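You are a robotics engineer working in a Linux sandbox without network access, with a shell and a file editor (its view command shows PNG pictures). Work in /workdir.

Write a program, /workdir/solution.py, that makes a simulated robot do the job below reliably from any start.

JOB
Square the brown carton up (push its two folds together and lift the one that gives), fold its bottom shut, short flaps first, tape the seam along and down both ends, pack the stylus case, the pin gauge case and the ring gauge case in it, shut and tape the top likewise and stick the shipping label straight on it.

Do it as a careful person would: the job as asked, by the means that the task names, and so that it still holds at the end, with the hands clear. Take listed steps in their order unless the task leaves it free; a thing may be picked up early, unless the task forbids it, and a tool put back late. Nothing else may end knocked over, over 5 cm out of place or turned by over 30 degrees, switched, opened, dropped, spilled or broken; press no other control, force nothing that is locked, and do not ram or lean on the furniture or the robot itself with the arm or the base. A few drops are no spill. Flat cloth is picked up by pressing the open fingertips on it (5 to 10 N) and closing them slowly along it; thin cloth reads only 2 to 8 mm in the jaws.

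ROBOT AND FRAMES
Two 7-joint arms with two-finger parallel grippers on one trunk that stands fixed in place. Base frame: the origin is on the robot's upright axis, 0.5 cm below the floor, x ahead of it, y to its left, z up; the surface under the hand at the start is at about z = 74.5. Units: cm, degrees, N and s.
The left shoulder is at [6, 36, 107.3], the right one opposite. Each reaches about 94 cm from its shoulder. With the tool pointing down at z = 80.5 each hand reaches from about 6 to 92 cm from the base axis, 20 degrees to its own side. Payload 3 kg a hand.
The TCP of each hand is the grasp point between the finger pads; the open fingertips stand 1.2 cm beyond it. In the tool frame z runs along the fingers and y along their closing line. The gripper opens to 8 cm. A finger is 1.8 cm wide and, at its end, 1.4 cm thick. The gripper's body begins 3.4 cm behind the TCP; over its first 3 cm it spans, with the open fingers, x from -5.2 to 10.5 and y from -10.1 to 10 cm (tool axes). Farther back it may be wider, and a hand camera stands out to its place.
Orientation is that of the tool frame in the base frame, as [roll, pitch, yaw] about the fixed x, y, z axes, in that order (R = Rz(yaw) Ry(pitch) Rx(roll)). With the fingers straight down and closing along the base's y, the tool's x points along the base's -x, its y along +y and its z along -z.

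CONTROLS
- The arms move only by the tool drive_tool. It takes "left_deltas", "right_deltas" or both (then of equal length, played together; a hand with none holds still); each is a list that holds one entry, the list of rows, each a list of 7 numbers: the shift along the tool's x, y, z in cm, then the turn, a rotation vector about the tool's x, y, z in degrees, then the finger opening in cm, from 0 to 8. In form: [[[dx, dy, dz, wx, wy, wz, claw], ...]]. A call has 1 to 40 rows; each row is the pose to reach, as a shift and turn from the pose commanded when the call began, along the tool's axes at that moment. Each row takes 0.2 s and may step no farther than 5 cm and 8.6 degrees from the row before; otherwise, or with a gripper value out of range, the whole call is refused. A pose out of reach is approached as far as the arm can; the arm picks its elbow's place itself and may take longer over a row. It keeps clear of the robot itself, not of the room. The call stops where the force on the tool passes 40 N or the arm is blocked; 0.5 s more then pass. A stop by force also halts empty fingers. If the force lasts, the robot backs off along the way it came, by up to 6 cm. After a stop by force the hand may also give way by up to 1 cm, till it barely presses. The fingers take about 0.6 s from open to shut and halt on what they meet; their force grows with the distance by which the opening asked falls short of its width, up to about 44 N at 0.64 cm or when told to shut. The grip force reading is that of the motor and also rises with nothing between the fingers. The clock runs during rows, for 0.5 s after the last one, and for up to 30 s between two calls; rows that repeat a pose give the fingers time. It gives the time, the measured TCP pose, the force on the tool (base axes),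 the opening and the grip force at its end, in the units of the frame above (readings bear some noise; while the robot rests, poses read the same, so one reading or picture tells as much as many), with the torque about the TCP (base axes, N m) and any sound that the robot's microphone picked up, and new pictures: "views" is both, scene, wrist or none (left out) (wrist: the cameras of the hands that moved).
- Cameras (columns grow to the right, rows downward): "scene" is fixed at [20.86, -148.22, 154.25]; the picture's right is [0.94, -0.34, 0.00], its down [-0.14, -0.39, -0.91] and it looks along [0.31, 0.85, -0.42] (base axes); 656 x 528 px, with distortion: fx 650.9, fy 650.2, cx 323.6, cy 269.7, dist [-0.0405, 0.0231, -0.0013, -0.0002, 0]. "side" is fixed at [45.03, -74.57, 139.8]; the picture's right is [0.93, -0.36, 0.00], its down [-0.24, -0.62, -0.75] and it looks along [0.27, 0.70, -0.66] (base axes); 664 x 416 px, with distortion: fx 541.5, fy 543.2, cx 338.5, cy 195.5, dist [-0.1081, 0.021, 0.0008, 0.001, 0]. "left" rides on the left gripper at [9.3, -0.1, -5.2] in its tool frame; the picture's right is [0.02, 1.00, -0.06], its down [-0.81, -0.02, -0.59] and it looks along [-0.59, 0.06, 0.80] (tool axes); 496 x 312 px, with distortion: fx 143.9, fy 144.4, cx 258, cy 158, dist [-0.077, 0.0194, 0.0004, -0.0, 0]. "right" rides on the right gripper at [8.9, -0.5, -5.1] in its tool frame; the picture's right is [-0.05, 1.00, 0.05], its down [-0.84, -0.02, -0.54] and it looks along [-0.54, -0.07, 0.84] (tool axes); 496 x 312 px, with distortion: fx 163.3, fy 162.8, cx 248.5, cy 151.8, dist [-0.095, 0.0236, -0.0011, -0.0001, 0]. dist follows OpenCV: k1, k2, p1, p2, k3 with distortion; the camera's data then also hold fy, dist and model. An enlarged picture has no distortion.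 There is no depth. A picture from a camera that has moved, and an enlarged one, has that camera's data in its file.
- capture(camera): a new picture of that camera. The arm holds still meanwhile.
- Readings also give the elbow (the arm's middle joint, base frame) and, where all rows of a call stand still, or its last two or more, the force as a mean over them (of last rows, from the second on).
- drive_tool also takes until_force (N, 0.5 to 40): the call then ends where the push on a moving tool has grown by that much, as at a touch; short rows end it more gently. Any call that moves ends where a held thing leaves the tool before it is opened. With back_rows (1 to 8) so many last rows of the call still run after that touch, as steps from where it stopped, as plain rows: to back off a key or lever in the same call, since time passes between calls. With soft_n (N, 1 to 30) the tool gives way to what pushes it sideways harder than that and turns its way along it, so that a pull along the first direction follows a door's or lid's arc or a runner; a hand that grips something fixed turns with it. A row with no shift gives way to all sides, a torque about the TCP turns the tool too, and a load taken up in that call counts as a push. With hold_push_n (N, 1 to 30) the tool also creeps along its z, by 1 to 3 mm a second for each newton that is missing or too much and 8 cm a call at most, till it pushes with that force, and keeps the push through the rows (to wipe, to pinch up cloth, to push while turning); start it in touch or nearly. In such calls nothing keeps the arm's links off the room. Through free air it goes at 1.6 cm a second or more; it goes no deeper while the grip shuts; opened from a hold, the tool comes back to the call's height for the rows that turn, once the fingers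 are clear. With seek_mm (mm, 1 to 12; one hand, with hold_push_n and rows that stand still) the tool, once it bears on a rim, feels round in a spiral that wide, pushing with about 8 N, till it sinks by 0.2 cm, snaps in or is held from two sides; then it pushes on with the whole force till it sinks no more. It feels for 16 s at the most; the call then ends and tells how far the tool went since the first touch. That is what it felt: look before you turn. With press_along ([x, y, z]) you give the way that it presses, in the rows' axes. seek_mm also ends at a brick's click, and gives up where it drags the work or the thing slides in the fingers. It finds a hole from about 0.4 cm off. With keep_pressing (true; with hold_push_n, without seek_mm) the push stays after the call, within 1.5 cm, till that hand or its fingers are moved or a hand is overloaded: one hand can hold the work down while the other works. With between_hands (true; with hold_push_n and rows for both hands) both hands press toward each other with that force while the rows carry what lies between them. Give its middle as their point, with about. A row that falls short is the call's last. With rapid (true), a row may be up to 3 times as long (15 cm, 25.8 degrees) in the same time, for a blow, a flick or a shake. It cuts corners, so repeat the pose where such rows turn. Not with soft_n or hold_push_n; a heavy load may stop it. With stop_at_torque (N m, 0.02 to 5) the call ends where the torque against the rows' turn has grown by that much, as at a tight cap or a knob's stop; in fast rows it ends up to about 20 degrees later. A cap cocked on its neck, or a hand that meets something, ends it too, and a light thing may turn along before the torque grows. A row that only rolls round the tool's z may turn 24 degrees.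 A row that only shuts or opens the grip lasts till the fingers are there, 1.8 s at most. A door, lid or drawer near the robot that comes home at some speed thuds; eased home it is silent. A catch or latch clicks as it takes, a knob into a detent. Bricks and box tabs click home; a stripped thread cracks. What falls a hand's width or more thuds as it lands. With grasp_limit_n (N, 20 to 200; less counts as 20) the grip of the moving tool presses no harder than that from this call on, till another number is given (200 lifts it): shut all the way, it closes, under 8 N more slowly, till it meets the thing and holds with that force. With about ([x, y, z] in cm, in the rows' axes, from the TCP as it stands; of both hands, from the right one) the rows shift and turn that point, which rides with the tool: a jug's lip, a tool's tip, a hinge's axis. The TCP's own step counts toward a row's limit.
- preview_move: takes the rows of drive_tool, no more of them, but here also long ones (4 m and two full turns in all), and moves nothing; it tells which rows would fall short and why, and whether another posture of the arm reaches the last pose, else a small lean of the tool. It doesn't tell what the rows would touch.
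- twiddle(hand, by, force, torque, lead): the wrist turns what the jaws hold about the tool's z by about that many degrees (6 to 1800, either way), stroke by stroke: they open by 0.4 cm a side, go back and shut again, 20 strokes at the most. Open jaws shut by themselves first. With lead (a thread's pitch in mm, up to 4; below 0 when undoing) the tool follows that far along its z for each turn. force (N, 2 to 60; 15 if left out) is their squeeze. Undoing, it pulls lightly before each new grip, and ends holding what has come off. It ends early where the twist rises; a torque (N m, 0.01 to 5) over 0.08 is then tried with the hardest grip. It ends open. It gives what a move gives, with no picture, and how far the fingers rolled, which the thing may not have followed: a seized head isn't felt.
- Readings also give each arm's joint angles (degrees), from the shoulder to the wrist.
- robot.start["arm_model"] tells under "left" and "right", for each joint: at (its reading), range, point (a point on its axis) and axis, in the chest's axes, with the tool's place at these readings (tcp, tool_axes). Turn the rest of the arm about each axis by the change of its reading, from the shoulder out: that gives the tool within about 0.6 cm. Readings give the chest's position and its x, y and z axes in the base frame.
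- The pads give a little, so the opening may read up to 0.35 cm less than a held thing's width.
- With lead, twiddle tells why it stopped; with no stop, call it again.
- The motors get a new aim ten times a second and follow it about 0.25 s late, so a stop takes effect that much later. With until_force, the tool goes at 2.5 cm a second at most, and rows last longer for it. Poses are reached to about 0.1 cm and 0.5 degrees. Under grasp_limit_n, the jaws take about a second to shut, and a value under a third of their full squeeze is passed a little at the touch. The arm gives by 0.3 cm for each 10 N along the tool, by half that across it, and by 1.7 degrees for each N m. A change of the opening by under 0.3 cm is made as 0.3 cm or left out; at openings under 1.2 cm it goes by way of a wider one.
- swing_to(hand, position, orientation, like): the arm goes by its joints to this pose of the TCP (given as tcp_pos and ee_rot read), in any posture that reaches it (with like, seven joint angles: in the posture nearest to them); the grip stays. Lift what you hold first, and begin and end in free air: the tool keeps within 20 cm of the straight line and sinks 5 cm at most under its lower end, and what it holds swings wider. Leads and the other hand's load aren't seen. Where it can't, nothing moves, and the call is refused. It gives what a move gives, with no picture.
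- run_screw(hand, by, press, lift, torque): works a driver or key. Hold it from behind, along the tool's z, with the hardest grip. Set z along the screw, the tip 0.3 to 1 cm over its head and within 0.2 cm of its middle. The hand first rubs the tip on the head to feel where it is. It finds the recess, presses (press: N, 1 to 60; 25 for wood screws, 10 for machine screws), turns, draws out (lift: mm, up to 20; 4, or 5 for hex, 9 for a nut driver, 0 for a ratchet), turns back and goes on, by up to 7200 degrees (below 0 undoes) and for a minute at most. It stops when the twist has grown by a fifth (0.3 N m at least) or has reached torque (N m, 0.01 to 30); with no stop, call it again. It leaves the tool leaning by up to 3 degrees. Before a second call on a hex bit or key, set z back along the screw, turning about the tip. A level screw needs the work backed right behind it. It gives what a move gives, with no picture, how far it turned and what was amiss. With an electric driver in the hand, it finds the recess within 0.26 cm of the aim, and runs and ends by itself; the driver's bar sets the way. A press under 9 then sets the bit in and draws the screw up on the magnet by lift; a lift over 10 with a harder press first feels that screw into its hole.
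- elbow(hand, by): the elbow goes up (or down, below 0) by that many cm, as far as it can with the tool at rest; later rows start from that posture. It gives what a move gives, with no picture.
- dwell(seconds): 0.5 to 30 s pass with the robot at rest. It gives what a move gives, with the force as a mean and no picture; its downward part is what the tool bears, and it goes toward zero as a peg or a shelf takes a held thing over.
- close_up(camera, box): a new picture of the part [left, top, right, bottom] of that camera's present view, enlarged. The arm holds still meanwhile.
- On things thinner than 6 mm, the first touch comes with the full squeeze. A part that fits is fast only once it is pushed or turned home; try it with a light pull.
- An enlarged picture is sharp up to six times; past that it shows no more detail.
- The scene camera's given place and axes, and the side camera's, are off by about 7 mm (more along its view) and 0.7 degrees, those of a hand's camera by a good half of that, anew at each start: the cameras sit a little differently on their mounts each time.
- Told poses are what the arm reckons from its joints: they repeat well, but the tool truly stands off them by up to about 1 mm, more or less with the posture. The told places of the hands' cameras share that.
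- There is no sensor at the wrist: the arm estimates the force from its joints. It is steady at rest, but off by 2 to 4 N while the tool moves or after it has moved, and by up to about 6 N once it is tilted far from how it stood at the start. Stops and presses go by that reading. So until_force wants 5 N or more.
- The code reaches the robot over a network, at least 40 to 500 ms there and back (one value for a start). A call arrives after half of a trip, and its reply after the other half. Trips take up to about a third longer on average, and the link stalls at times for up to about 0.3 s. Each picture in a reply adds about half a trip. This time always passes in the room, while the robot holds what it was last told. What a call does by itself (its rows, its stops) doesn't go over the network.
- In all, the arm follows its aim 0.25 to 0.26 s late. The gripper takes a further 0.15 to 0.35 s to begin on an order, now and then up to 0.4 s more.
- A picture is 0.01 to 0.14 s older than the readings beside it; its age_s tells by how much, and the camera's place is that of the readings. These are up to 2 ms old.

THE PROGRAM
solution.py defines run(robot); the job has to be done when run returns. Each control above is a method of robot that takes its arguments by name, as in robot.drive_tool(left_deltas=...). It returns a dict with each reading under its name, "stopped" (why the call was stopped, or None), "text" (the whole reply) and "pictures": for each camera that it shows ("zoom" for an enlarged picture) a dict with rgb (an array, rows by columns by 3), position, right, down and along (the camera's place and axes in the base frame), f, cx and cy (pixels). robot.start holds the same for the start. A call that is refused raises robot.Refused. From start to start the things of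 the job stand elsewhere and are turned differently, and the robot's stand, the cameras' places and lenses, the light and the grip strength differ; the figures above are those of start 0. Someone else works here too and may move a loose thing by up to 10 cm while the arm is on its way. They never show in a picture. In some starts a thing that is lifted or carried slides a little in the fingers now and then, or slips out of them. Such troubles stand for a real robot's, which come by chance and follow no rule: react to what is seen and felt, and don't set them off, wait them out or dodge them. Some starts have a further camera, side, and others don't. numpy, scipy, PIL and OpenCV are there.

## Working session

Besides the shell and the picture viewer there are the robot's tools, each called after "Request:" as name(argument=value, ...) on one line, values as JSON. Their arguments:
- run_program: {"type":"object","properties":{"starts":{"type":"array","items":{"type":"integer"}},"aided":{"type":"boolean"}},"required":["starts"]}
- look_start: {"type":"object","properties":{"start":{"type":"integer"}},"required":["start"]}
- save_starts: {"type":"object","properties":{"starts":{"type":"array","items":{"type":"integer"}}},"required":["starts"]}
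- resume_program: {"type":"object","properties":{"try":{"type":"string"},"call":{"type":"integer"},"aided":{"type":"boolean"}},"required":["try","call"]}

Start 0 reads:
t: 0.0
left_tcp_pos: [57.51, 16.93, 107.05]
left_ee_rot: [180.0, 0.0, 179.9]
left_contact_force: [0.0, 0.0, 0.0]
left_wrist_torque: [0.0, 0.0, 0.0]
left_finger_gap: 7.99
left_gripper_force: 0.1
left_joint angles: [15.9, 0.3, 4.4, 118.2, 0.0, 61.4, 20.2]
left_elbow: [13.91, 33.11, 138.91]
right_tcp_pos: [61.62, -27.41, 104.38]
right_ee_rot: [180.0, 0.1, 179.9]
right_contact_force: [0.0, 0.0, 0.0]
right_wrist_torque: [0.0, 0.0, 0.0]
right_finger_gap: 7.99
right_gripper_force: 0.1
right_joint angles: [5.4, 4.0, 3.5, 117.7, -0.3, 58.2, 9.1]
right_elbow: [16.29, -34.48, 138.2]
chest position: [0.02, 0.0, 107.3]
chest axes: [[1.0, -0.0004, 0.0], [0.0004, 1.0, 0.0], [0.0, 0.0, 1.0]]
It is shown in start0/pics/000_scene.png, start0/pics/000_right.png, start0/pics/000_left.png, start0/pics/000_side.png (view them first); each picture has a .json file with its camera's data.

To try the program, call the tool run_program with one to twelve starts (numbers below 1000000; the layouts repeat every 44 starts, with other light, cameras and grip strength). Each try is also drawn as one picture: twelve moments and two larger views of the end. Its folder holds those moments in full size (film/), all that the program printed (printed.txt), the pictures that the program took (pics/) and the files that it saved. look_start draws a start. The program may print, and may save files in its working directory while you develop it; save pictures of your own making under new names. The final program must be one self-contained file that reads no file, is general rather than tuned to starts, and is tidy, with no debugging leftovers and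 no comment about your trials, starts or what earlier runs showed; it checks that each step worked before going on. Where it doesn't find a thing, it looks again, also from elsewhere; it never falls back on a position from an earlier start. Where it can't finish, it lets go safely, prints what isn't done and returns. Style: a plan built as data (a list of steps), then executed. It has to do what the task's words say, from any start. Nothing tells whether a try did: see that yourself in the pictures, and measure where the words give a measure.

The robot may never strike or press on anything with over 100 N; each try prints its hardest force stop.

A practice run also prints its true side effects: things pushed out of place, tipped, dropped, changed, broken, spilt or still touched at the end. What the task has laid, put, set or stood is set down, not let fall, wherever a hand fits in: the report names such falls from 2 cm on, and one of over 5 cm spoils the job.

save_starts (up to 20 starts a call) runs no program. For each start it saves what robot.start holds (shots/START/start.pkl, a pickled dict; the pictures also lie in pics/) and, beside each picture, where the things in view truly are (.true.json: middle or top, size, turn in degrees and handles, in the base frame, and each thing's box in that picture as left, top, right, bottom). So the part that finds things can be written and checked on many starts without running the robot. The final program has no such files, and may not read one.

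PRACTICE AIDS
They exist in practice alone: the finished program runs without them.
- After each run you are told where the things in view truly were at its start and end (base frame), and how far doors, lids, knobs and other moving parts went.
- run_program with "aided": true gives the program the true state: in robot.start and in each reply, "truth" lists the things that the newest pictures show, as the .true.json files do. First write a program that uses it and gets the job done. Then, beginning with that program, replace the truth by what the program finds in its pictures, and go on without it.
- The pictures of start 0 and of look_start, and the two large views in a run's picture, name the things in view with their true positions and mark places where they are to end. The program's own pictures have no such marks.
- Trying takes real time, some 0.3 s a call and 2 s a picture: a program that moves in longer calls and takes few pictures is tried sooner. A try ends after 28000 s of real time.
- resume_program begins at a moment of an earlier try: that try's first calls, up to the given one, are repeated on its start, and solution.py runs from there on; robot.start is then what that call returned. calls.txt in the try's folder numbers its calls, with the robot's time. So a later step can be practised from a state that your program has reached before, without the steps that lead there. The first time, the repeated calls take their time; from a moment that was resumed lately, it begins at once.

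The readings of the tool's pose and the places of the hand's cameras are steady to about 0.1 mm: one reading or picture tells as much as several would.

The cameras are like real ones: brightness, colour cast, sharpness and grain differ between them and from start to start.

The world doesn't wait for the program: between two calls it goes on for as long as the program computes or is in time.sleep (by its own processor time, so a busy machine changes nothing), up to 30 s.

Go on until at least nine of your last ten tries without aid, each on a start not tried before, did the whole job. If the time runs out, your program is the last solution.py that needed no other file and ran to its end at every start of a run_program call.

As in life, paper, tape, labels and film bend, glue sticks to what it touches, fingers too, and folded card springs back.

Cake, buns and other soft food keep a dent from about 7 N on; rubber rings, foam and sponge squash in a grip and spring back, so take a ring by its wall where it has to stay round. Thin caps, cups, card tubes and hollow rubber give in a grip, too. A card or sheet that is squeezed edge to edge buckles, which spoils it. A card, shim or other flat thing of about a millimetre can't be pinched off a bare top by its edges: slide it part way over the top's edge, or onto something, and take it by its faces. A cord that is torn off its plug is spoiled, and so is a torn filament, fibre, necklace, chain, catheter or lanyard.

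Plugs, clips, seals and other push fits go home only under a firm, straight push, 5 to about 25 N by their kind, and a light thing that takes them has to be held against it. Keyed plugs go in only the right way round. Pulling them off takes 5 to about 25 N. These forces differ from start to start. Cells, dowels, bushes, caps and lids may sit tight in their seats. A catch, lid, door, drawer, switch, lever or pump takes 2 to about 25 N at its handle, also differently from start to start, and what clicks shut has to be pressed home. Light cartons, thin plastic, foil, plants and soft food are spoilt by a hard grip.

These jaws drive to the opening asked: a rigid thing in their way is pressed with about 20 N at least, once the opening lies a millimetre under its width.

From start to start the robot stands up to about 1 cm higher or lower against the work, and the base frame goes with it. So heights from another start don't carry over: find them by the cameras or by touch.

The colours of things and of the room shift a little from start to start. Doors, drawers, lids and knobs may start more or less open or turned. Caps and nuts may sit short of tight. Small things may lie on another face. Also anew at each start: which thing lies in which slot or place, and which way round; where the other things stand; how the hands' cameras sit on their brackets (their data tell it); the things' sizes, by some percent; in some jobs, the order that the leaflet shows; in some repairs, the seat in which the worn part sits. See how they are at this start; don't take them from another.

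```bash
cd /workdir && ls -laR . | head -50 && cat start0/pics/*.json; nproc; free -g; python3 --version
```

```text
.:
total 16
drwxr-xr-x  4 agent agent 4096 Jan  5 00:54 .
drwxr-xr-x 22 root  root  4096 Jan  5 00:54 ..
drwxr-xr-x  2 agent agent 4096 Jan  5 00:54 pics
drwxr-xr-x  3 agent agent 4096 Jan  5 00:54 start0

./pics:
total 8
drwxr-xr-x 2 agent agent 4096 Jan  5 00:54 .
drwxr-xr-x 4 agent agent 4096 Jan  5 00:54 ..

./start0:
total 12
drwxr-xr-x 3 agent agent 4096 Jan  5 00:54 .
drwxr-xr-x 4 agent agent 4096 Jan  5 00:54 ..
drwxr-xr-x 2 agent agent 4096 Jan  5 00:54 pics

./start0/pics:
total 1416
drwxr-xr-x 2 agent agent   4096 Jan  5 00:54 .
drwxr-xr-x 3 agent agent   4096 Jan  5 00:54 ..
-rw-r--r-- 1 agent agent    270 Jan  1  1970 000_left.json
-rw-r--r-- 1 agent agent 217272 Jan  1  1970 000_left.png
-rw-r--r-- 1 agent agent    276 Jan  1  1970 000_right.json
-rw-r--r-- 1 agent agent 236358 Jan  1  1970 000_right.png
-rw-r--r-- 1 agent agent    277 Jan  1  1970 000_scene.json
-rw-r--r-- 1 agent agent 512889 Jan  1  1970 000_scene.png
-rw-r--r-- 1 agent agent    272 Jan  1  1970 000_side.json
-rw-r--r-- 1 agent agent 449921 Jan  1  1970 000_side.png
{"position": [48.23, 16.98, 112.35], "right": [-0.0153, 0.9984, 0.055], "down": [0.8058, -0.0203, 0.5919], "along": [0.592, 0.0534, -0.8042], "f": 143.9, "cx": 258.0, "cy": 158.0, "fy": 144.4, "dist": [-0.077, 0.0194, 0.0004, -0.0, 0], "model": "radial", "age_s": 0.028}{"position": [52.64, -27.89, 109.3], "right": [0.0535, 0.9975, -0.0466], "down": [0.8381, -0.0195, 0.5451], "along": [0.5428, -0.0682, -0.837], "f": 163.3, "cx": 248.5, "cy": 151.8, "fy": 162.8, "dist": [-0.095, 0.0236, -0.0011, -0.0001, 0], "model": "radial", "age_s": 0.048}{"position": [20.86, -148.22, 154.25], "right": [0.9395, -0.3425, 0.0],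 "down": [-0.1428, -0.3917, -0.9089], "along": [0.3113, 0.854, -0.4169], "f": 650.9, "cx": 323.6, "cy": 269.7, "fy": 650.2, "dist": [-0.0405, 0.0231, -0.0013, -0.0002, 0], "model": "radial", "age_s": 0.022}{"position": [45.03, -74.57, 139.8], "right": [0.9333, -0.3592, 0.0], "down": [-0.2385, -0.6198, -0.7476], "along": [0.2685, 0.6977, -0.6641], "f": 541.5, "cx": 338.5, "cy": 195.5, "fy": 543.2, "dist": [-0.1081, 0.021, 0.0008, 0.001, 0], "model": "radial", "age_s": 0.037}2
               total        used        free      shared  buff/cache   available
Mem:               3           0           3           0           0           3
Swap:              0           0           0
Python 3.13.15
```

View /workdir/start0/pics/000_scene.png

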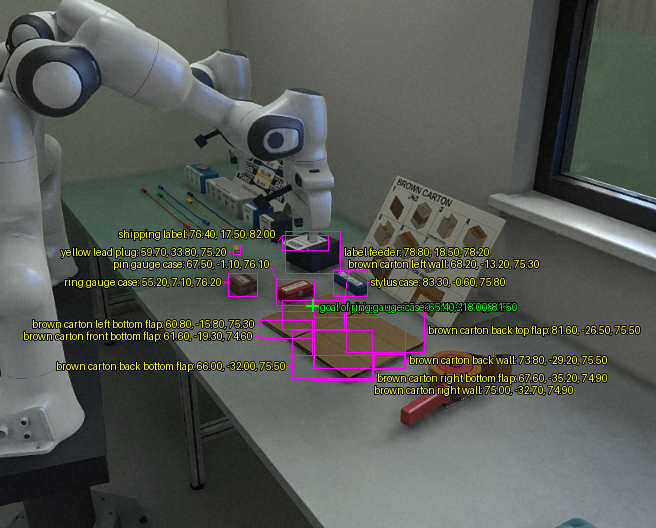

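View /workdir/start0/pics/000_side.png

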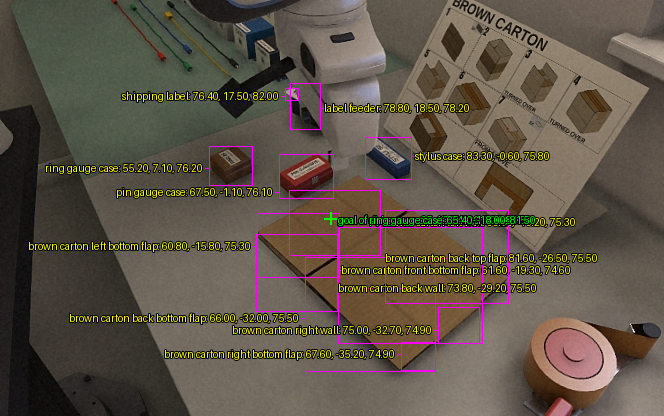

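View /workdir/start0/pics/000_left.png

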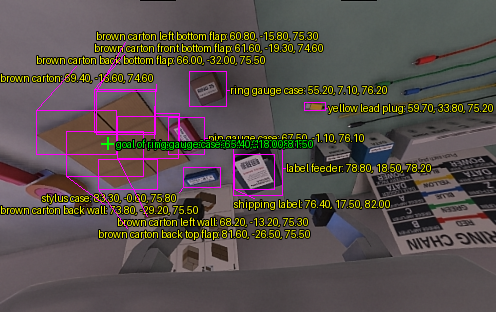

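View /workdir/start0/pics/000_right.png

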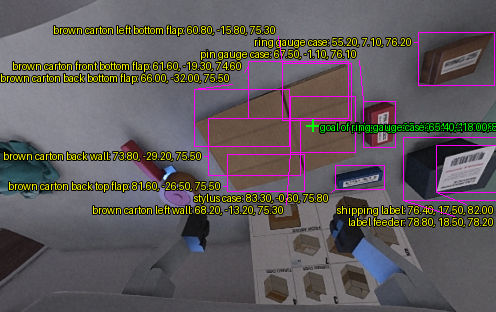

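Request:
save_starts(starts=[0,1,2,3,4,5,6,7,8,9,10,11,12,13,14,15,16,17,18,19])

```text
shots/0: start.pkl, pics/000_scene.true.json, pics/000_right.true.json, pics/000_left.true.json, pics/000_side.true.json
shots/1: start.pkl, pics/000_scene.true.json, pics/000_right.true.json, pics/000_left.true.json, pics/000_side.true.json
shots/2: start.pkl, pics/000_scene.true.json, pics/000_right.true.json, pics/000_left.true.json, pics/000_side.true.json
shots/3: start.pkl, pics/000_scene.true.json, pics/000_right.true.json, pics/000_left.true.json, pics/000_side.true.json
shots/4: start.pkl, pics/000_scene.true.json, pics/000_right.true.json, pics/000_left.true.json, pics/000_side.true.json
shots/5: start.pkl, pics/000_scene.true.json, pics/000_right.true.json, pics/000_left.true.json, pics/000_side.true.json
shots/6: start.pkl, pics/000_scene.true.json, pics/000_right.true.json, pics/000_left.true.json, pics/000_side.true.json
shots/7: start.pkl, pics/000_scene.true.json, pics/000_right.true.json, pics/000_left.true.json, pics/000_side.true.json
shots/8: start.pkl, pics/000_scene.true.json, pics/000_right.true.json, pics/000_left.true.json, pics/000_side.true.json
shots/9: start.pkl, pics/000_scene.true.json, pics/000_right.true.json, pics/000_left.true.json, pics/000_side.true.json
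shots/10: start.pkl, pics/000_scene.true.json, pics/000_right.true.json, pics/000_left.true.json, pics/000_side.true.json
shots/11: start.pkl, pics/000_scene.true.json, pics/000_right.true.json, pics/000_left.true.json, pics/000_side.true.json
shots/12: start.pkl, pics/000_scene.true.json, pics/000_right.true.json, pics/000_left.true.json, pics/000_side.true.json
shots/13: start.pkl, pics/000_scene.true.json, pics/000_right.true.json, pics/000_left.true.json, pics/000_side.true.json
shots/14: start.pkl, pics/000_scene.true.json, pics/000_right.true.json, pics/000_left.true.json, pics/000_side.true.json
shots/15: start.pkl, pics/000_scene.true.json, pics/000_right.true.json, pics/000_left.true.json, pics/000_side.true.json
shots/16: start.pkl, pics/000_scene.true.json, pics/000_right.true.json, pics/000_left.true.json, pics/000_side.true.json
shots/17: start.pkl, pics/000_scene.true.json, pics/000_right.true.json, pics/000_left.true.json, pics/000_side.true.json
shots/18: start.pkl, pics/000_scene.true.json, pics/000_right.true.json, pics/000_left.true.json, pics/000_side.true.json
shots/19: start.pkl, pics/000_scene.true.json, pics/000_right.true.json, pics/000_left.true.json, pics/000_side.true.json
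```

```bash
cd /workdir && ls shots/0 shots/0/pics shots/1/pics; python3 -c "
import json,pickle
for c in ['scene','side','left','right']:
    d=json.load(open(f'shots/0/pics/000_{c}.true.json'))
    print(c)
    if isinstance(d,list):
        for x in d: print('  ',x)
    else: 
        for k,v in d.items():
            if isinstance(v,list):
                for x in v: print('  ',x)
            else: print(k,v)
s=pickle.load(open('shots/0/start.pkl','rb'))
for k,v in s.items():
    if k!='pictures': print(k,v)
for k,v in s['pictures'].items(): print(k,{a:(b if a!='rgb' else b.shape) for a,b in v.items()})
"; pip list 2>/dev/null
```

```text
shots/0:
pics
start.pkl

shots/0/pics:
000_left.json
000_left.png
000_left.true.json
000_right.json
000_right.png
000_right.true.json
000_scene.json
000_scene.png
000_scene.true.json
000_side.json
000_side.png
000_side.true.json

shots/1/pics:
000_left.json
000_left.png
000_left.true.json
000_right.json
000_right.png
000_right.true.json
000_scene.json
000_scene.png
000_scene.true.json
000_side.json
000_side.png
000_side.true.json
scene
time_s 0.0
   {'name': 'brown carton', 'centre': [69.4, -16.6, 74.6], 'size': [20.6, 9.7, 0.4], 'yaw': -71.0, 'tilt': 0, 'foot_top_z': [74.5, 74.8]}
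   {'name': 'stylus case', 'centre': [83.3, -0.6, 75.8], 'size': [11.6, 3.4, 2.7], 'yaw': 105.0, 'tilt': 0, 'foot_top_z': [74.5, 77.2], 'box': [333, 270, 367, 296]}
   {'name': 'brown carton inside', 'top': [65.4, -18.0, 81.5], 'size': [19.4, 12.2], 'yaw': -71.0}
   {'name': 'pin gauge case', 'centre': [67.5, -1.1, 76.1], 'size': [9.0, 4.8, 3.2], 'yaw': 20.0, 'tilt': 0, 'foot_top_z': [74.5, 77.6], 'box': [276, 279, 314, 305]}
   {'name': 'ring gauge case', 'centre': [55.2, 7.1, 76.2], 'size': [5.7, 5.7, 3.4], 'yaw': 108.0, 'tilt': 0, 'foot_top_z': [74.5, 77.8], 'box': [228, 273, 257, 296]}
   {'name': 'shipping label', 'centre': [76.4, 17.5, 82.0], 'size': [7.6, 11.4, 0.0], 'yaw': -68.0, 'tilt': 0, 'foot_top_z': [81.9, 82.1], 'box': [282, 235, 328, 250]}
   {'name': 'brown carton back bottom flap', 'centre': [66.0, -32.0, 75.5], 'handles': [[64.7, -36.0, 75.5]], 'moves': 'turns', 'axis': [0.33, -0.94, 0.0], 'pivot': [69.3, -30.9, 75.5], 'now': 0.0, 'shut_open': [90.0, 0.0], 'box': [292, 330, 372, 378]}
   {'name': 'brown carton front bottom flap', 'centre': [61.6, -19.3, 74.6], 'handles': [[58.0, -17.0, 74.6]], 'moves': 'turns', 'axis': [-0.33, 0.94, 0.0], 'pivot': [64.8, -18.2, 74.6], 'now': 0.0, 'shut_open': [90.0, 0.0], 'box': [259, 320, 312, 355]}
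   {'name': 'brown carton right bottom flap', 'centre': [67.6, -35.2, 74.9], 'handles': [[64.5, -34.1, 74.8]], 'moves': 'turns', 'axis': [-0.33, 0.94, -0.03], 'pivot': [70.8, -34.1, 74.9], 'now': -0.0, 'shut_open': [90.0, 0.0], 'box': [313, 355, 373, 380]}
   {'name': 'brown carton left bottom flap', 'centre': [60.8, -15.8, 75.3], 'handles': [[59.0, -18.6, 75.3]], 'moves': 'turns', 'axis': [0.33, -0.94, 0.03], 'pivot': [64.0, -14.7, 75.3], 'now': 0.0, 'shut_open': [90.0, 0.0], 'box': [261, 311, 314, 338]}
   {'name': 'brown carton back wall', 'centre': [73.8, -29.2, 75.5], 'moves': 'turns', 'axis': [-0.94, -0.33, 0.0], 'pivot': [77.3, -39.0, 75.3], 'now': 178.0, 'shut_open': [90.0, 0.0], 'box': [314, 317, 405, 368]}
   {'name': 'brown carton right wall', 'centre': [75.0, -32.7, 74.9], 'moves': 'turns', 'axis': [-0.94, -0.33, 0.0], 'pivot': [72.8, -26.3, 74.8], 'now': 2.0, 'shut_open': [90.0, 0.0], 'box': [374, 354, 404, 369]}
   {'name': 'brown carton left wall', 'centre': [68.2, -13.2, 75.3], 'moves': 'turns', 'axis': [-0.94, -0.33, 0.0], 'pivot': [70.4, -19.5, 75.3], 'now': 2.0, 'shut_open': [90.0, 0.0], 'box': [282, 300, 344, 329]}
   {'name': 'brown carton back top flap', 'centre': [81.6, -26.5, 75.5], 'handles': [[84.1, -25.7, 75.5]], 'moves': 'turns', 'axis': [-0.33, 0.94, 0.0], 'pivot': [78.4, -27.6, 75.5], 'now': 0.0, 'shut_open': [90.0, 0.0], 'box': [346, 310, 424, 352]}
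   {'name': 'yellow lead plug', 'centre': [59.7, 33.8, 75.2], 'size': [1.6, 1.4, 5.5], 'yaw': 175.0, 'tilt': 90, 'foot_top_z': [74.5, 75.9], 'box': [233, 245, 240, 254]}
   {'name': 'label feeder', 'centre': [78.8, 18.5, 78.2], 'size': [12.0, 11.8, 7.5], 'yaw': -68.0, 'tilt': 0, 'foot_top_z': [74.5, 82.0], 'box': [285, 231, 340, 273]}
side
time_s 0.0
   {'name': 'brown carton', 'centre': [69.4, -16.6, 74.6], 'size': [20.6, 9.7, 0.4], 'yaw': -71.0, 'tilt': 0, 'foot_top_z': [74.5, 74.8]}
   {'name': 'stylus case', 'centre': [83.3, -0.6, 75.8], 'size': [11.6, 3.4, 2.7], 'yaw': 105.0, 'tilt': 0, 'foot_top_z': [74.5, 77.2], 'box': [365, 137, 411, 179]}
   {'name': 'brown carton inside', 'top': [65.4, -18.0, 81.5], 'size': [19.4, 12.2], 'yaw': -71.0}
   {'name': 'pin gauge case', 'centre': [67.5, -1.1, 76.1], 'size': [9.0, 4.8, 3.2], 'yaw': 20.0, 'tilt': 0, 'foot_top_z': [74.5, 77.6], 'box': [279, 154, 333, 198]}
   {'name': 'ring gauge case', 'centre': [55.2, 7.1, 76.2], 'size': [5.7, 5.7, 3.4], 'yaw': 108.0, 'tilt': 0, 'foot_top_z': [74.5, 77.8], 'box': [209, 146, 252, 185]}
   {'name': 'shipping label', 'centre': [76.4, 17.5, 82.0], 'size': [7.6, 11.4, 0.0], 'yaw': -68.0, 'tilt': 0, 'foot_top_z': [81.9, 82.1], 'box': [285, 88, 298, 100]}
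   {'name': 'brown carton back bottom flap', 'centre': [66.0, -32.0, 75.5], 'handles': [[64.7, -36.0, 75.5]], 'moves': 'turns', 'axis': [0.33, -0.94, 0.0], 'pivot': [69.3, -30.9, 75.5], 'now': 0.0, 'shut_open': [90.0, 0.0], 'box': [305, 257, 435, 371]}
   {'name': 'brown carton front bottom flap', 'centre': [61.6, -19.3, 74.6], 'handles': [[58.0, -17.0, 74.6]], 'moves': 'turns', 'axis': [-0.33, 0.94, 0.0], 'pivot': [64.8, -18.2, 74.6], 'now': 0.0, 'shut_open': [90.0, 0.0], 'box': [256, 234, 337, 311]}
   {'name': 'brown carton right bottom flap', 'centre': [67.6, -35.2, 74.9], 'handles': [[64.5, -34.1, 74.8]], 'moves': 'turns', 'axis': [-0.33, 0.94, -0.03], 'pivot': [70.8, -34.1, 74.9], 'now': -0.0, 'shut_open': [90.0, 0.0], 'box': [401, 342, 435, 370]}
   {'name': 'brown carton left bottom flap', 'centre': [60.8, -15.8, 75.3], 'handles': [[59.0, -18.6, 75.3]], 'moves': 'turns', 'axis': [0.33, -0.94, 0.03], 'pivot': [64.0, -14.7, 75.3], 'now': 0.0, 'shut_open': [90.0, 0.0], 'box': [257, 213, 339, 277]}
   {'name': 'brown carton back wall', 'centre': [73.8, -29.2, 75.5], 'moves': 'turns', 'axis': [-0.94, -0.33, 0.0], 'pivot': [77.3, -39.0, 75.3], 'now': 178.0, 'shut_open': [90.0, 0.0], 'box': [338, 227, 482, 343]}
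   {'name': 'brown carton right wall', 'centre': [75.0, -32.7, 74.9], 'moves': 'turns', 'axis': [-0.94, -0.33, 0.0], 'pivot': [72.8, -26.3, 74.8], 'now': 2.0, 'shut_open': [90.0, 0.0], 'box': [438, 307, 479, 343]}
   {'name': 'brown carton left wall', 'centre': [68.2, -13.2, 75.3], 'moves': 'turns', 'axis': [-0.94, -0.33, 0.0], 'pivot': [70.4, -19.5, 75.3], 'now': 2.0, 'shut_open': [90.0, 0.0], 'box': [289, 190, 380, 255]}
   {'name': 'brown carton back top flap', 'centre': [81.6, -26.5, 75.5], 'handles': [[84.1, -25.7, 75.5]], 'moves': 'turns', 'axis': [-0.33, 0.94, 0.0], 'pivot': [78.4, -27.6, 75.5], 'now': 0.0, 'shut_open': [90.0, 0.0], 'box': [385, 210, 508, 303]}
   {'name': 'yellow lead plug', 'centre': [59.7, 33.8, 75.2], 'size': [1.6, 1.4, 5.5], 'yaw': 175.0, 'tilt': 90, 'foot_top_z': [74.5, 75.9]}
   {'name': 'label feeder', 'centre': [78.8, 18.5, 78.2], 'size': [12.0, 11.8, 7.5], 'yaw': -68.0, 'tilt': 0, 'foot_top_z': [74.5, 82.0], 'box': [290, 83, 320, 129]}
left
time_s 0.0
   {'name': 'brown carton', 'centre': [69.4, -16.6, 74.6], 'size': [20.6, 9.7, 0.4], 'yaw': -71.0, 'tilt': 0, 'foot_top_z': [74.5, 74.8], 'box': [154, 113, 179, 145]}
   {'name': 'stylus case', 'centre': [83.3, -0.6, 75.8], 'size': [11.6, 3.4, 2.7], 'yaw': 105.0, 'tilt': 0, 'foot_top_z': [74.5, 77.2], 'box': [183, 167, 220, 187]}
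   {'name': 'brown carton inside', 'top': [65.4, -18.0, 81.5], 'size': [19.4, 12.2], 'yaw': -71.0}
   {'name': 'pin gauge case', 'centre': [67.5, -1.1, 76.1], 'size': [9.0, 4.8, 3.2], 'yaw': 20.0, 'tilt': 0, 'foot_top_z': [74.5, 77.6], 'box': [168, 117, 204, 154]}
   {'name': 'ring gauge case', 'centre': [55.2, 7.1, 76.2], 'size': [5.7, 5.7, 3.4], 'yaw': 108.0, 'tilt': 0, 'foot_top_z': [74.5, 77.8], 'box': [189, 71, 226, 106]}
   {'name': 'shipping label', 'centre': [76.4, 17.5, 82.0], 'size': [7.6, 11.4, 0.0], 'yaw': -68.0, 'tilt': 0, 'foot_top_z': [81.9, 82.1], 'box': [234, 154, 274, 189]}
   {'name': 'brown carton back bottom flap', 'centre': [66.0, -32.0, 75.5], 'handles': [[64.7, -36.0, 75.5]], 'moves': 'turns', 'axis': [0.33, -0.94, 0.0], 'pivot': [69.3, -30.9, 75.5], 'now': 0.0, 'shut_open': [90.0, 0.0], 'box': [36, 110, 116, 154]}
   {'name': 'brown carton front bottom flap', 'centre': [61.6, -19.3, 74.6], 'handles': [[58.0, -17.0, 74.6]], 'moves': 'turns', 'axis': [-0.33, 0.94, 0.0], 'pivot': [64.8, -18.2, 74.6], 'now': 0.0, 'shut_open': [90.0, 0.0], 'box': [94, 89, 155, 132]}
   {'name': 'brown carton right bottom flap', 'centre': [67.6, -35.2, 74.9], 'handles': [[64.5, -34.1, 74.8]], 'moves': 'turns', 'axis': [-0.33, 0.94, -0.03], 'pivot': [70.8, -34.1, 74.9], 'now': -0.0, 'shut_open': [90.0, 0.0]}
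   {'name': 'brown carton left bottom flap', 'centre': [60.8, -15.8, 75.3], 'handles': [[59.0, -18.6, 75.3]], 'moves': 'turns', 'axis': [0.33, -0.94, 0.03], 'pivot': [64.0, -14.7, 75.3], 'now': 0.0, 'shut_open': [90.0, 0.0], 'box': [96, 91, 155, 134]}
   {'name': 'brown carton back wall', 'centre': [73.8, -29.2, 75.5], 'moves': 'turns', 'axis': [-0.94, -0.33, 0.0], 'pivot': [77.3, -39.0, 75.3], 'now': 178.0, 'shut_open': [90.0, 0.0], 'box': [66, 131, 143, 176]}
   {'name': 'brown carton right wall', 'centre': [75.0, -32.7, 74.9], 'moves': 'turns', 'axis': [-0.94, -0.33, 0.0], 'pivot': [72.8, -26.3, 74.8], 'now': 2.0, 'shut_open': [90.0, 0.0]}
   {'name': 'brown carton left wall', 'centre': [68.2, -13.2, 75.3], 'moves': 'turns', 'axis': [-0.94, -0.33, 0.0], 'pivot': [70.4, -19.5, 75.3], 'now': 2.0, 'shut_open': [90.0, 0.0], 'box': [117, 116, 178, 158]}
   {'name': 'brown carton back top flap', 'centre': [81.6, -26.5, 75.5], 'handles': [[84.1, -25.7, 75.5]], 'moves': 'turns', 'axis': [-0.33, 0.94, 0.0], 'pivot': [78.4, -27.6, 75.5], 'now': 0.0, 'shut_open': [90.0, 0.0], 'box': [98, 159, 157, 189]}
   {'name': 'yellow lead plug', 'centre': [59.7, 33.8, 75.2], 'size': [1.6, 1.4, 5.5], 'yaw': 175.0, 'tilt': 90, 'foot_top_z': [74.5, 75.9], 'box': [304, 102, 325, 110]}
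   {'name': 'label feeder', 'centre': [78.8, 18.5, 78.2], 'size': [12.0, 11.8, 7.5], 'yaw': -68.0, 'tilt': 0, 'foot_top_z': [74.5, 82.0], 'box': [233, 146, 282, 195]}
right
time_s 0.0
   {'name': 'brown carton', 'centre': [69.4, -16.6, 74.6], 'size': [20.6, 9.7, 0.4], 'yaw': -71.0, 'tilt': 0, 'foot_top_z': [74.5, 74.8]}
   {'name': 'stylus case', 'centre': [83.3, -0.6, 75.8], 'size': [11.6, 3.4, 2.7], 'yaw': 105.0, 'tilt': 0, 'foot_top_z': [74.5, 77.2], 'box': [335, 165, 384, 189]}
   {'name': 'brown carton inside', 'top': [65.4, -18.0, 81.5], 'size': [19.4, 12.2], 'yaw': -71.0}
   {'name': 'pin gauge case', 'centre': [67.5, -1.1, 76.1], 'size': [9.0, 4.8, 3.2], 'yaw': 20.0, 'tilt': 0, 'foot_top_z': [74.5, 77.6], 'box': [363, 101, 395, 147]}
   {'name': 'ring gauge case', 'centre': [55.2, 7.1, 76.2], 'size': [5.7, 5.7, 3.4], 'yaw': 108.0, 'tilt': 0, 'foot_top_z': [74.5, 77.8], 'box': [418, 32, 494, 85]}
   {'name': 'shipping label', 'centre': [76.4, 17.5, 82.0], 'size': [7.6, 11.4, 0.0], 'yaw': -68.0, 'tilt': 0, 'foot_top_z': [81.9, 82.1], 'box': [436, 145, 497, 192]}
   {'name': 'brown carton back bottom flap', 'centre': [66.0, -32.0, 75.5], 'handles': [[64.7, -36.0, 75.5]], 'moves': 'turns', 'axis': [0.33, -0.94, 0.0], 'pivot': [69.3, -30.9, 75.5], 'now': 0.0, 'shut_open': [90.0, 0.0], 'box': [194, 89, 289, 146]}
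   {'name': 'brown carton front bottom flap', 'centre': [61.6, -19.3, 74.6], 'handles': [[58.0, -17.0, 74.6]], 'moves': 'turns', 'axis': [-0.33, 0.94, 0.0], 'pivot': [64.8, -18.2, 74.6], 'now': 0.0, 'shut_open': [90.0, 0.0], 'box': [248, 61, 348, 118]}
   {'name': 'brown carton right bottom flap', 'centre': [67.6, -35.2, 74.9], 'handles': [[64.5, -34.1, 74.8]], 'moves': 'turns', 'axis': [-0.33, 0.94, -0.03], 'pivot': [70.8, -34.1, 74.9], 'now': -0.0, 'shut_open': [90.0, 0.0]}
   {'name': 'brown carton left bottom flap', 'centre': [60.8, -15.8, 75.3], 'handles': [[59.0, -18.6, 75.3]], 'moves': 'turns', 'axis': [0.33, -0.94, 0.03], 'pivot': [64.0, -14.7, 75.3], 'now': 0.0, 'shut_open': [90.0, 0.0], 'box': [282, 63, 351, 120]}
   {'name': 'brown carton back wall', 'centre': [73.8, -29.2, 75.5], 'moves': 'turns', 'axis': [-0.94, -0.33, 0.0], 'pivot': [77.3, -39.0, 75.3], 'now': 178.0, 'shut_open': [90.0, 0.0], 'box': [208, 118, 300, 175]}
   {'name': 'brown carton right wall', 'centre': [75.0, -32.7, 74.9], 'moves': 'turns', 'axis': [-0.94, -0.33, 0.0], 'pivot': [72.8, -26.3, 74.8], 'now': 2.0, 'shut_open': [90.0, 0.0]}
   {'name': 'brown carton left wall', 'centre': [68.2, -13.2, 75.3], 'moves': 'turns', 'axis': [-0.94, -0.33, 0.0], 'pivot': [70.4, -19.5, 75.3], 'now': 2.0, 'shut_open': [90.0, 0.0], 'box': [290, 96, 355, 152]}
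   {'name': 'brown carton back top flap', 'centre': [81.6, -26.5, 75.5], 'handles': [[84.1, -25.7, 75.5]], 'moves': 'turns', 'axis': [-0.33, 0.94, 0.0], 'pivot': [78.4, -27.6, 75.5], 'now': 0.0, 'shut_open': [90.0, 0.0], 'box': [227, 154, 304, 191]}
   {'name': 'yellow lead plug', 'centre': [59.7, 33.8, 75.2], 'size': [1.6, 1.4, 5.5], 'yaw': 175.0, 'tilt': 90, 'foot_top_z': [74.5, 75.9]}
   {'name': 'label feeder', 'centre': [78.8, 18.5, 78.2], 'size': [12.0, 11.8, 7.5], 'yaw': -68.0, 'tilt': 0, 'foot_top_z': [74.5, 82.0], 'box': [403, 137, 506, 200]}
stopped None
text t: 0.0
left_tcp_pos: [57.51, 16.93, 107.05]
left_ee_rot: [180.0, 0.0, 179.9]
left_contact_force: [0.0, 0.0, 0.0]
left_wrist_torque: [0.0, 0.0, 0.0]
left_finger_gap: 7.99
left_gripper_force: 0.1
left_joint angles: [15.9, 0.3, 4.4, 118.2, 0.0, 61.4, 20.2]
left_elbow: [13.91, 33.11, 138.91]
right_tcp_pos: [61.62, -27.41, 104.38]
right_ee_rot: [180.0, 0.1, 179.9]
right_contact_force: [0.0, 0.0, 0.0]
right_wrist_torque: [0.0, 0.0, 0.0]
right_finger_gap: 7.99
right_gripper_force: 0.1
right_joint angles: [5.4, 4.0, 3.5, 117.7, -0.3, 58.2, 9.1]
right_elbow: [16.29, -34.48, 138.2]
chest position: [0.02, 0.0, 107.3]
chest axes: [[1.0, -0.0004, 0.0], [0.0004, 1.0, 0.0], [0.0, 0.0, 1.0]]
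t 0.0
left_tcp_pos [57.51, 16.93, 107.05]
left_ee_rot [180.0, 0.0, 179.9]
left_contact_force [0.0, 0.0, 0.0]
left_wrist_torque [0.0, 0.0, 0.0]
left_finger_gap 7.99
left_gripper_force 0.1
left_joint angles [15.9, 0.3, 4.4, 118.2, 0.0, 61.4, 20.2]
left_elbow [13.91, 33.11, 138.91]
right_tcp_pos [61.62, -27.41, 104.38]
right_ee_rot [180.0, 0.1, 179.9]
right_contact_force [0.0, 0.0, 0.0]
right_wrist_torque [0.0, 0.0, 0.0]
right_finger_gap 7.99
right_gripper_force 0.1
right_joint angles [5.4, 4.0, 3.5, 117.7, -0.3, 58.2, 9.1]
right_elbow [16.29, -34.48, 138.2]
chest position [0.02, 0.0, 107.3]
chest axes [[1.0, -0.0004, 0.0], [0.0004, 1.0, 0.0], [0.0, 0.0, 1.0]]
arm_model {'left': {'at': [15.9, 0.3, 4.39, 118.24, 0.01, 61.44, 20.22], 'range': [[-164.0, 164.0], [-99.0, 99.0], [-164.0, 164.0], [6.0, 174.0], [-164.0, 164.0], [-33.0, 179.0], [-209.0, 119.0]], 'point': [[6.0, 36.0, 0.0], [6.0, 36.0, 0.0], [6.16, 35.95, 31.6], [13.9, 33.09, 31.56], [49.24, 20.03, 20.46], [49.24, 20.03, 20.46], [57.49, 16.97, 9.76]], 'axis': [[0.0, 0.0, -1.0], [0.274, 0.9617, 0.0], [-0.0051, 0.0015, -1.0], [0.3467, 0.938, -0.0004], [-0.8239, 0.3048, 0.4778], [0.3467, 0.938, -0.0005], [-0.0001, 0.0006, 1.0]], 'slides': [False, False, False, False, False, False, False], 'tcp': [57.49, 16.96, -0.24], 'tool_axes': [[-1.0, 0.0011, -0.0001], [0.0011, 1.0, -0.0006], [0.0001, -0.0006, -1.0]]}, 'right': {'at': [5.39, 4.03, 3.49, 117.72, -0.28, 58.16, 9.05], 'range': [[-164.0, 164.0], [-99.0, 99.0], [-164.0, 164.0], [6.0, 174.0], [-164.0, 164.0], [-33.0, 179.0], [-209.0, 119.0]], 'point': [[6.0, -36.0, 0.0], [6.0, -36.0, 0.0], [8.21, -35.79, 31.52], [16.34, -34.52, 30.94], [52.89, -28.76, 17.76], [52.89, -28.76, 17.76], [61.6, -27.37, 7.07]], 'axis': [[0.0, 0.0, 1.0], [-0.094, 0.9956, 0.0], [0.07, 0.0066, 0.9975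], [-0.1543, 0.988, 0.0043], [0.8399, 0.1334, -0.5261], [-0.1569, 0.9876, 0.0001], [0.0016, 0.0003, -1.0]], 'slides': [False, False, False, False, False, False, False], 'tcp': [61.61, -27.37, -2.93], 'tool_axes': [[-1.0, 0.0005, -0.0016], [0.0005, 1.0, 0.0003], [0.0016, 0.0003, -1.0]]}}
scene {'position': array([  20.86, -148.22,  154.25]), 'right': array([ 0.9395, -0.3425,  0.    ]), 'down': array([-0.1428, -0.3917, -0.9089]), 'along': array([ 0.3113,  0.854 , -0.4169]), 'f': 650.9, 'cx': 323.6, 'cy': 269.7, 'fy': 650.2, 'dist': array([-0.0405,  0.0231, -0.0013, -0.0002,  0.    ]), 'model': 'radial', 'age_s': 0.022, 'rgb': (528, 656, 3)}
right {'position': array([ 52.64, -27.89, 109.3 ]), 'right': array([ 0.0535,  0.9975, -0.0466]), 'down': array([ 0.8381, -0.0195,  0.5451]), 'along': array([ 0.5428, -0.0682, -0.837 ]), 'f': 163.3, 'cx': 248.5, 'cy': 151.8, 'fy': 162.8, 'dist': array([-0.095 ,  0.0236, -0.0011, -0.0001,  0.    ]), 'model': 'radial', 'age_s': 0.048, 'rgb': (312, 496, 3)}
left {'position': array([ 48.23,  16.98, 112.35]), 'right': array([-0.0153,  0.9984,  0.055 ]), 'down': array([ 0.8058, -0.0203,  0.5919]), 'along': array([ 0.592 ,  0.0534, -0.8042]), 'f': 143.9, 'cx': 258.0, 'cy': 158.0, 'fy': 144.4, 'dist': array([-0.077 ,  0.0194,  0.0004, -0.    ,  0.    ]), 'model': 'radial', 'age_s': 0.028, 'rgb': (312, 496, 3)}
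side {'position': array([ 45.03, -74.57, 139.8 ]), 'right': array([ 0.9333, -0.3592,  0.    ]), 'down': array([-0.2385, -0.6198, -0.7476]), 'along': array([ 0.2685,  0.6977, -0.6641]), 'f': 541.5, 'cx': 338.5, 'cy': 195.5, 'fy': 543.2, 'dist': array([-0.1081,  0.021 ,  0.0008,  0.001 ,  0.    ]), 'model': 'radial', 'age_s': 0.037, 'rgb': (416, 664, 3)}
```

Request:
save_starts(starts=[20,21,22,23,24,25,26,27,28,29,30,31,32,33,34,35,36,37,38,39])

```text
shots/20: start.pkl, pics/000_scene.true.json, pics/000_right.true.json, pics/000_left.true.json, pics/000_side.true.json
shots/21: start.pkl, pics/000_scene.true.json, pics/000_right.true.json, pics/000_left.true.json, pics/000_side.true.json
shots/22: start.pkl, pics/000_scene.true.json, pics/000_right.true.json, pics/000_left.true.json, pics/000_side.true.json
shots/23: start.pkl, pics/000_scene.true.json, pics/000_right.true.json, pics/000_left.true.json, pics/000_side.true.json
shots/24: start.pkl, pics/000_scene.true.json, pics/000_right.true.json, pics/000_left.true.json, pics/000_side.true.json
shots/25: start.pkl, pics/000_scene.true.json, pics/000_right.true.json, pics/000_left.true.json, pics/000_side.true.json
shots/26: start.pkl, pics/000_scene.true.json, pics/000_right.true.json, pics/000_left.true.json, pics/000_side.true.json
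shots/27: start.pkl, pics/000_scene.true.json, pics/000_right.true.json, pics/000_left.true.json, pics/000_side.true.json
shots/28: start.pkl, pics/000_scene.true.json, pics/000_right.true.json, pics/000_left.true.json, pics/000_side.true.json
shots/29: start.pkl, pics/000_scene.true.json, pics/000_right.true.json, pics/000_left.true.json, pics/000_side.true.json
shots/30: start.pkl, pics/000_scene.true.json, pics/000_right.true.json, pics/000_left.true.json, pics/000_side.true.json
shots/31: start.pkl, pics/000_scene.true.json, pics/000_right.true.json, pics/000_left.true.json, pics/000_side.true.json
shots/32: start.pkl, pics/000_scene.true.json, pics/000_right.true.json, pics/000_left.true.json, pics/000_side.true.json
shots/33: start.pkl, pics/000_scene.true.json, pics/000_right.true.json, pics/000_left.true.json, pics/000_side.true.json
shots/34: start.pkl, pics/000_scene.true.json, pics/000_right.true.json, pics/000_left.true.json, pics/000_side.true.json
shots/35: start.pkl, pics/000_scene.true.json, pics/000_right.true.json, pics/000_left.true.json, pics/000_side.true.json
shots/36: start.pkl, pics/000_scene.true.json, pics/000_right.true.json, pics/000_left.true.json, pics/000_side.true.json
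shots/37: start.pkl, pics/000_scene.true.json, pics/000_right.true.json, pics/000_left.true.json, pics/000_side.true.json
shots/38: start.pkl, pics/000_scene.true.json, pics/000_right.true.json, pics/000_left.true.json, pics/000_side.true.json
shots/39: start.pkl, pics/000_scene.true.json, pics/000_right.true.json, pics/000_left.true.json, pics/000_side.true.json
```

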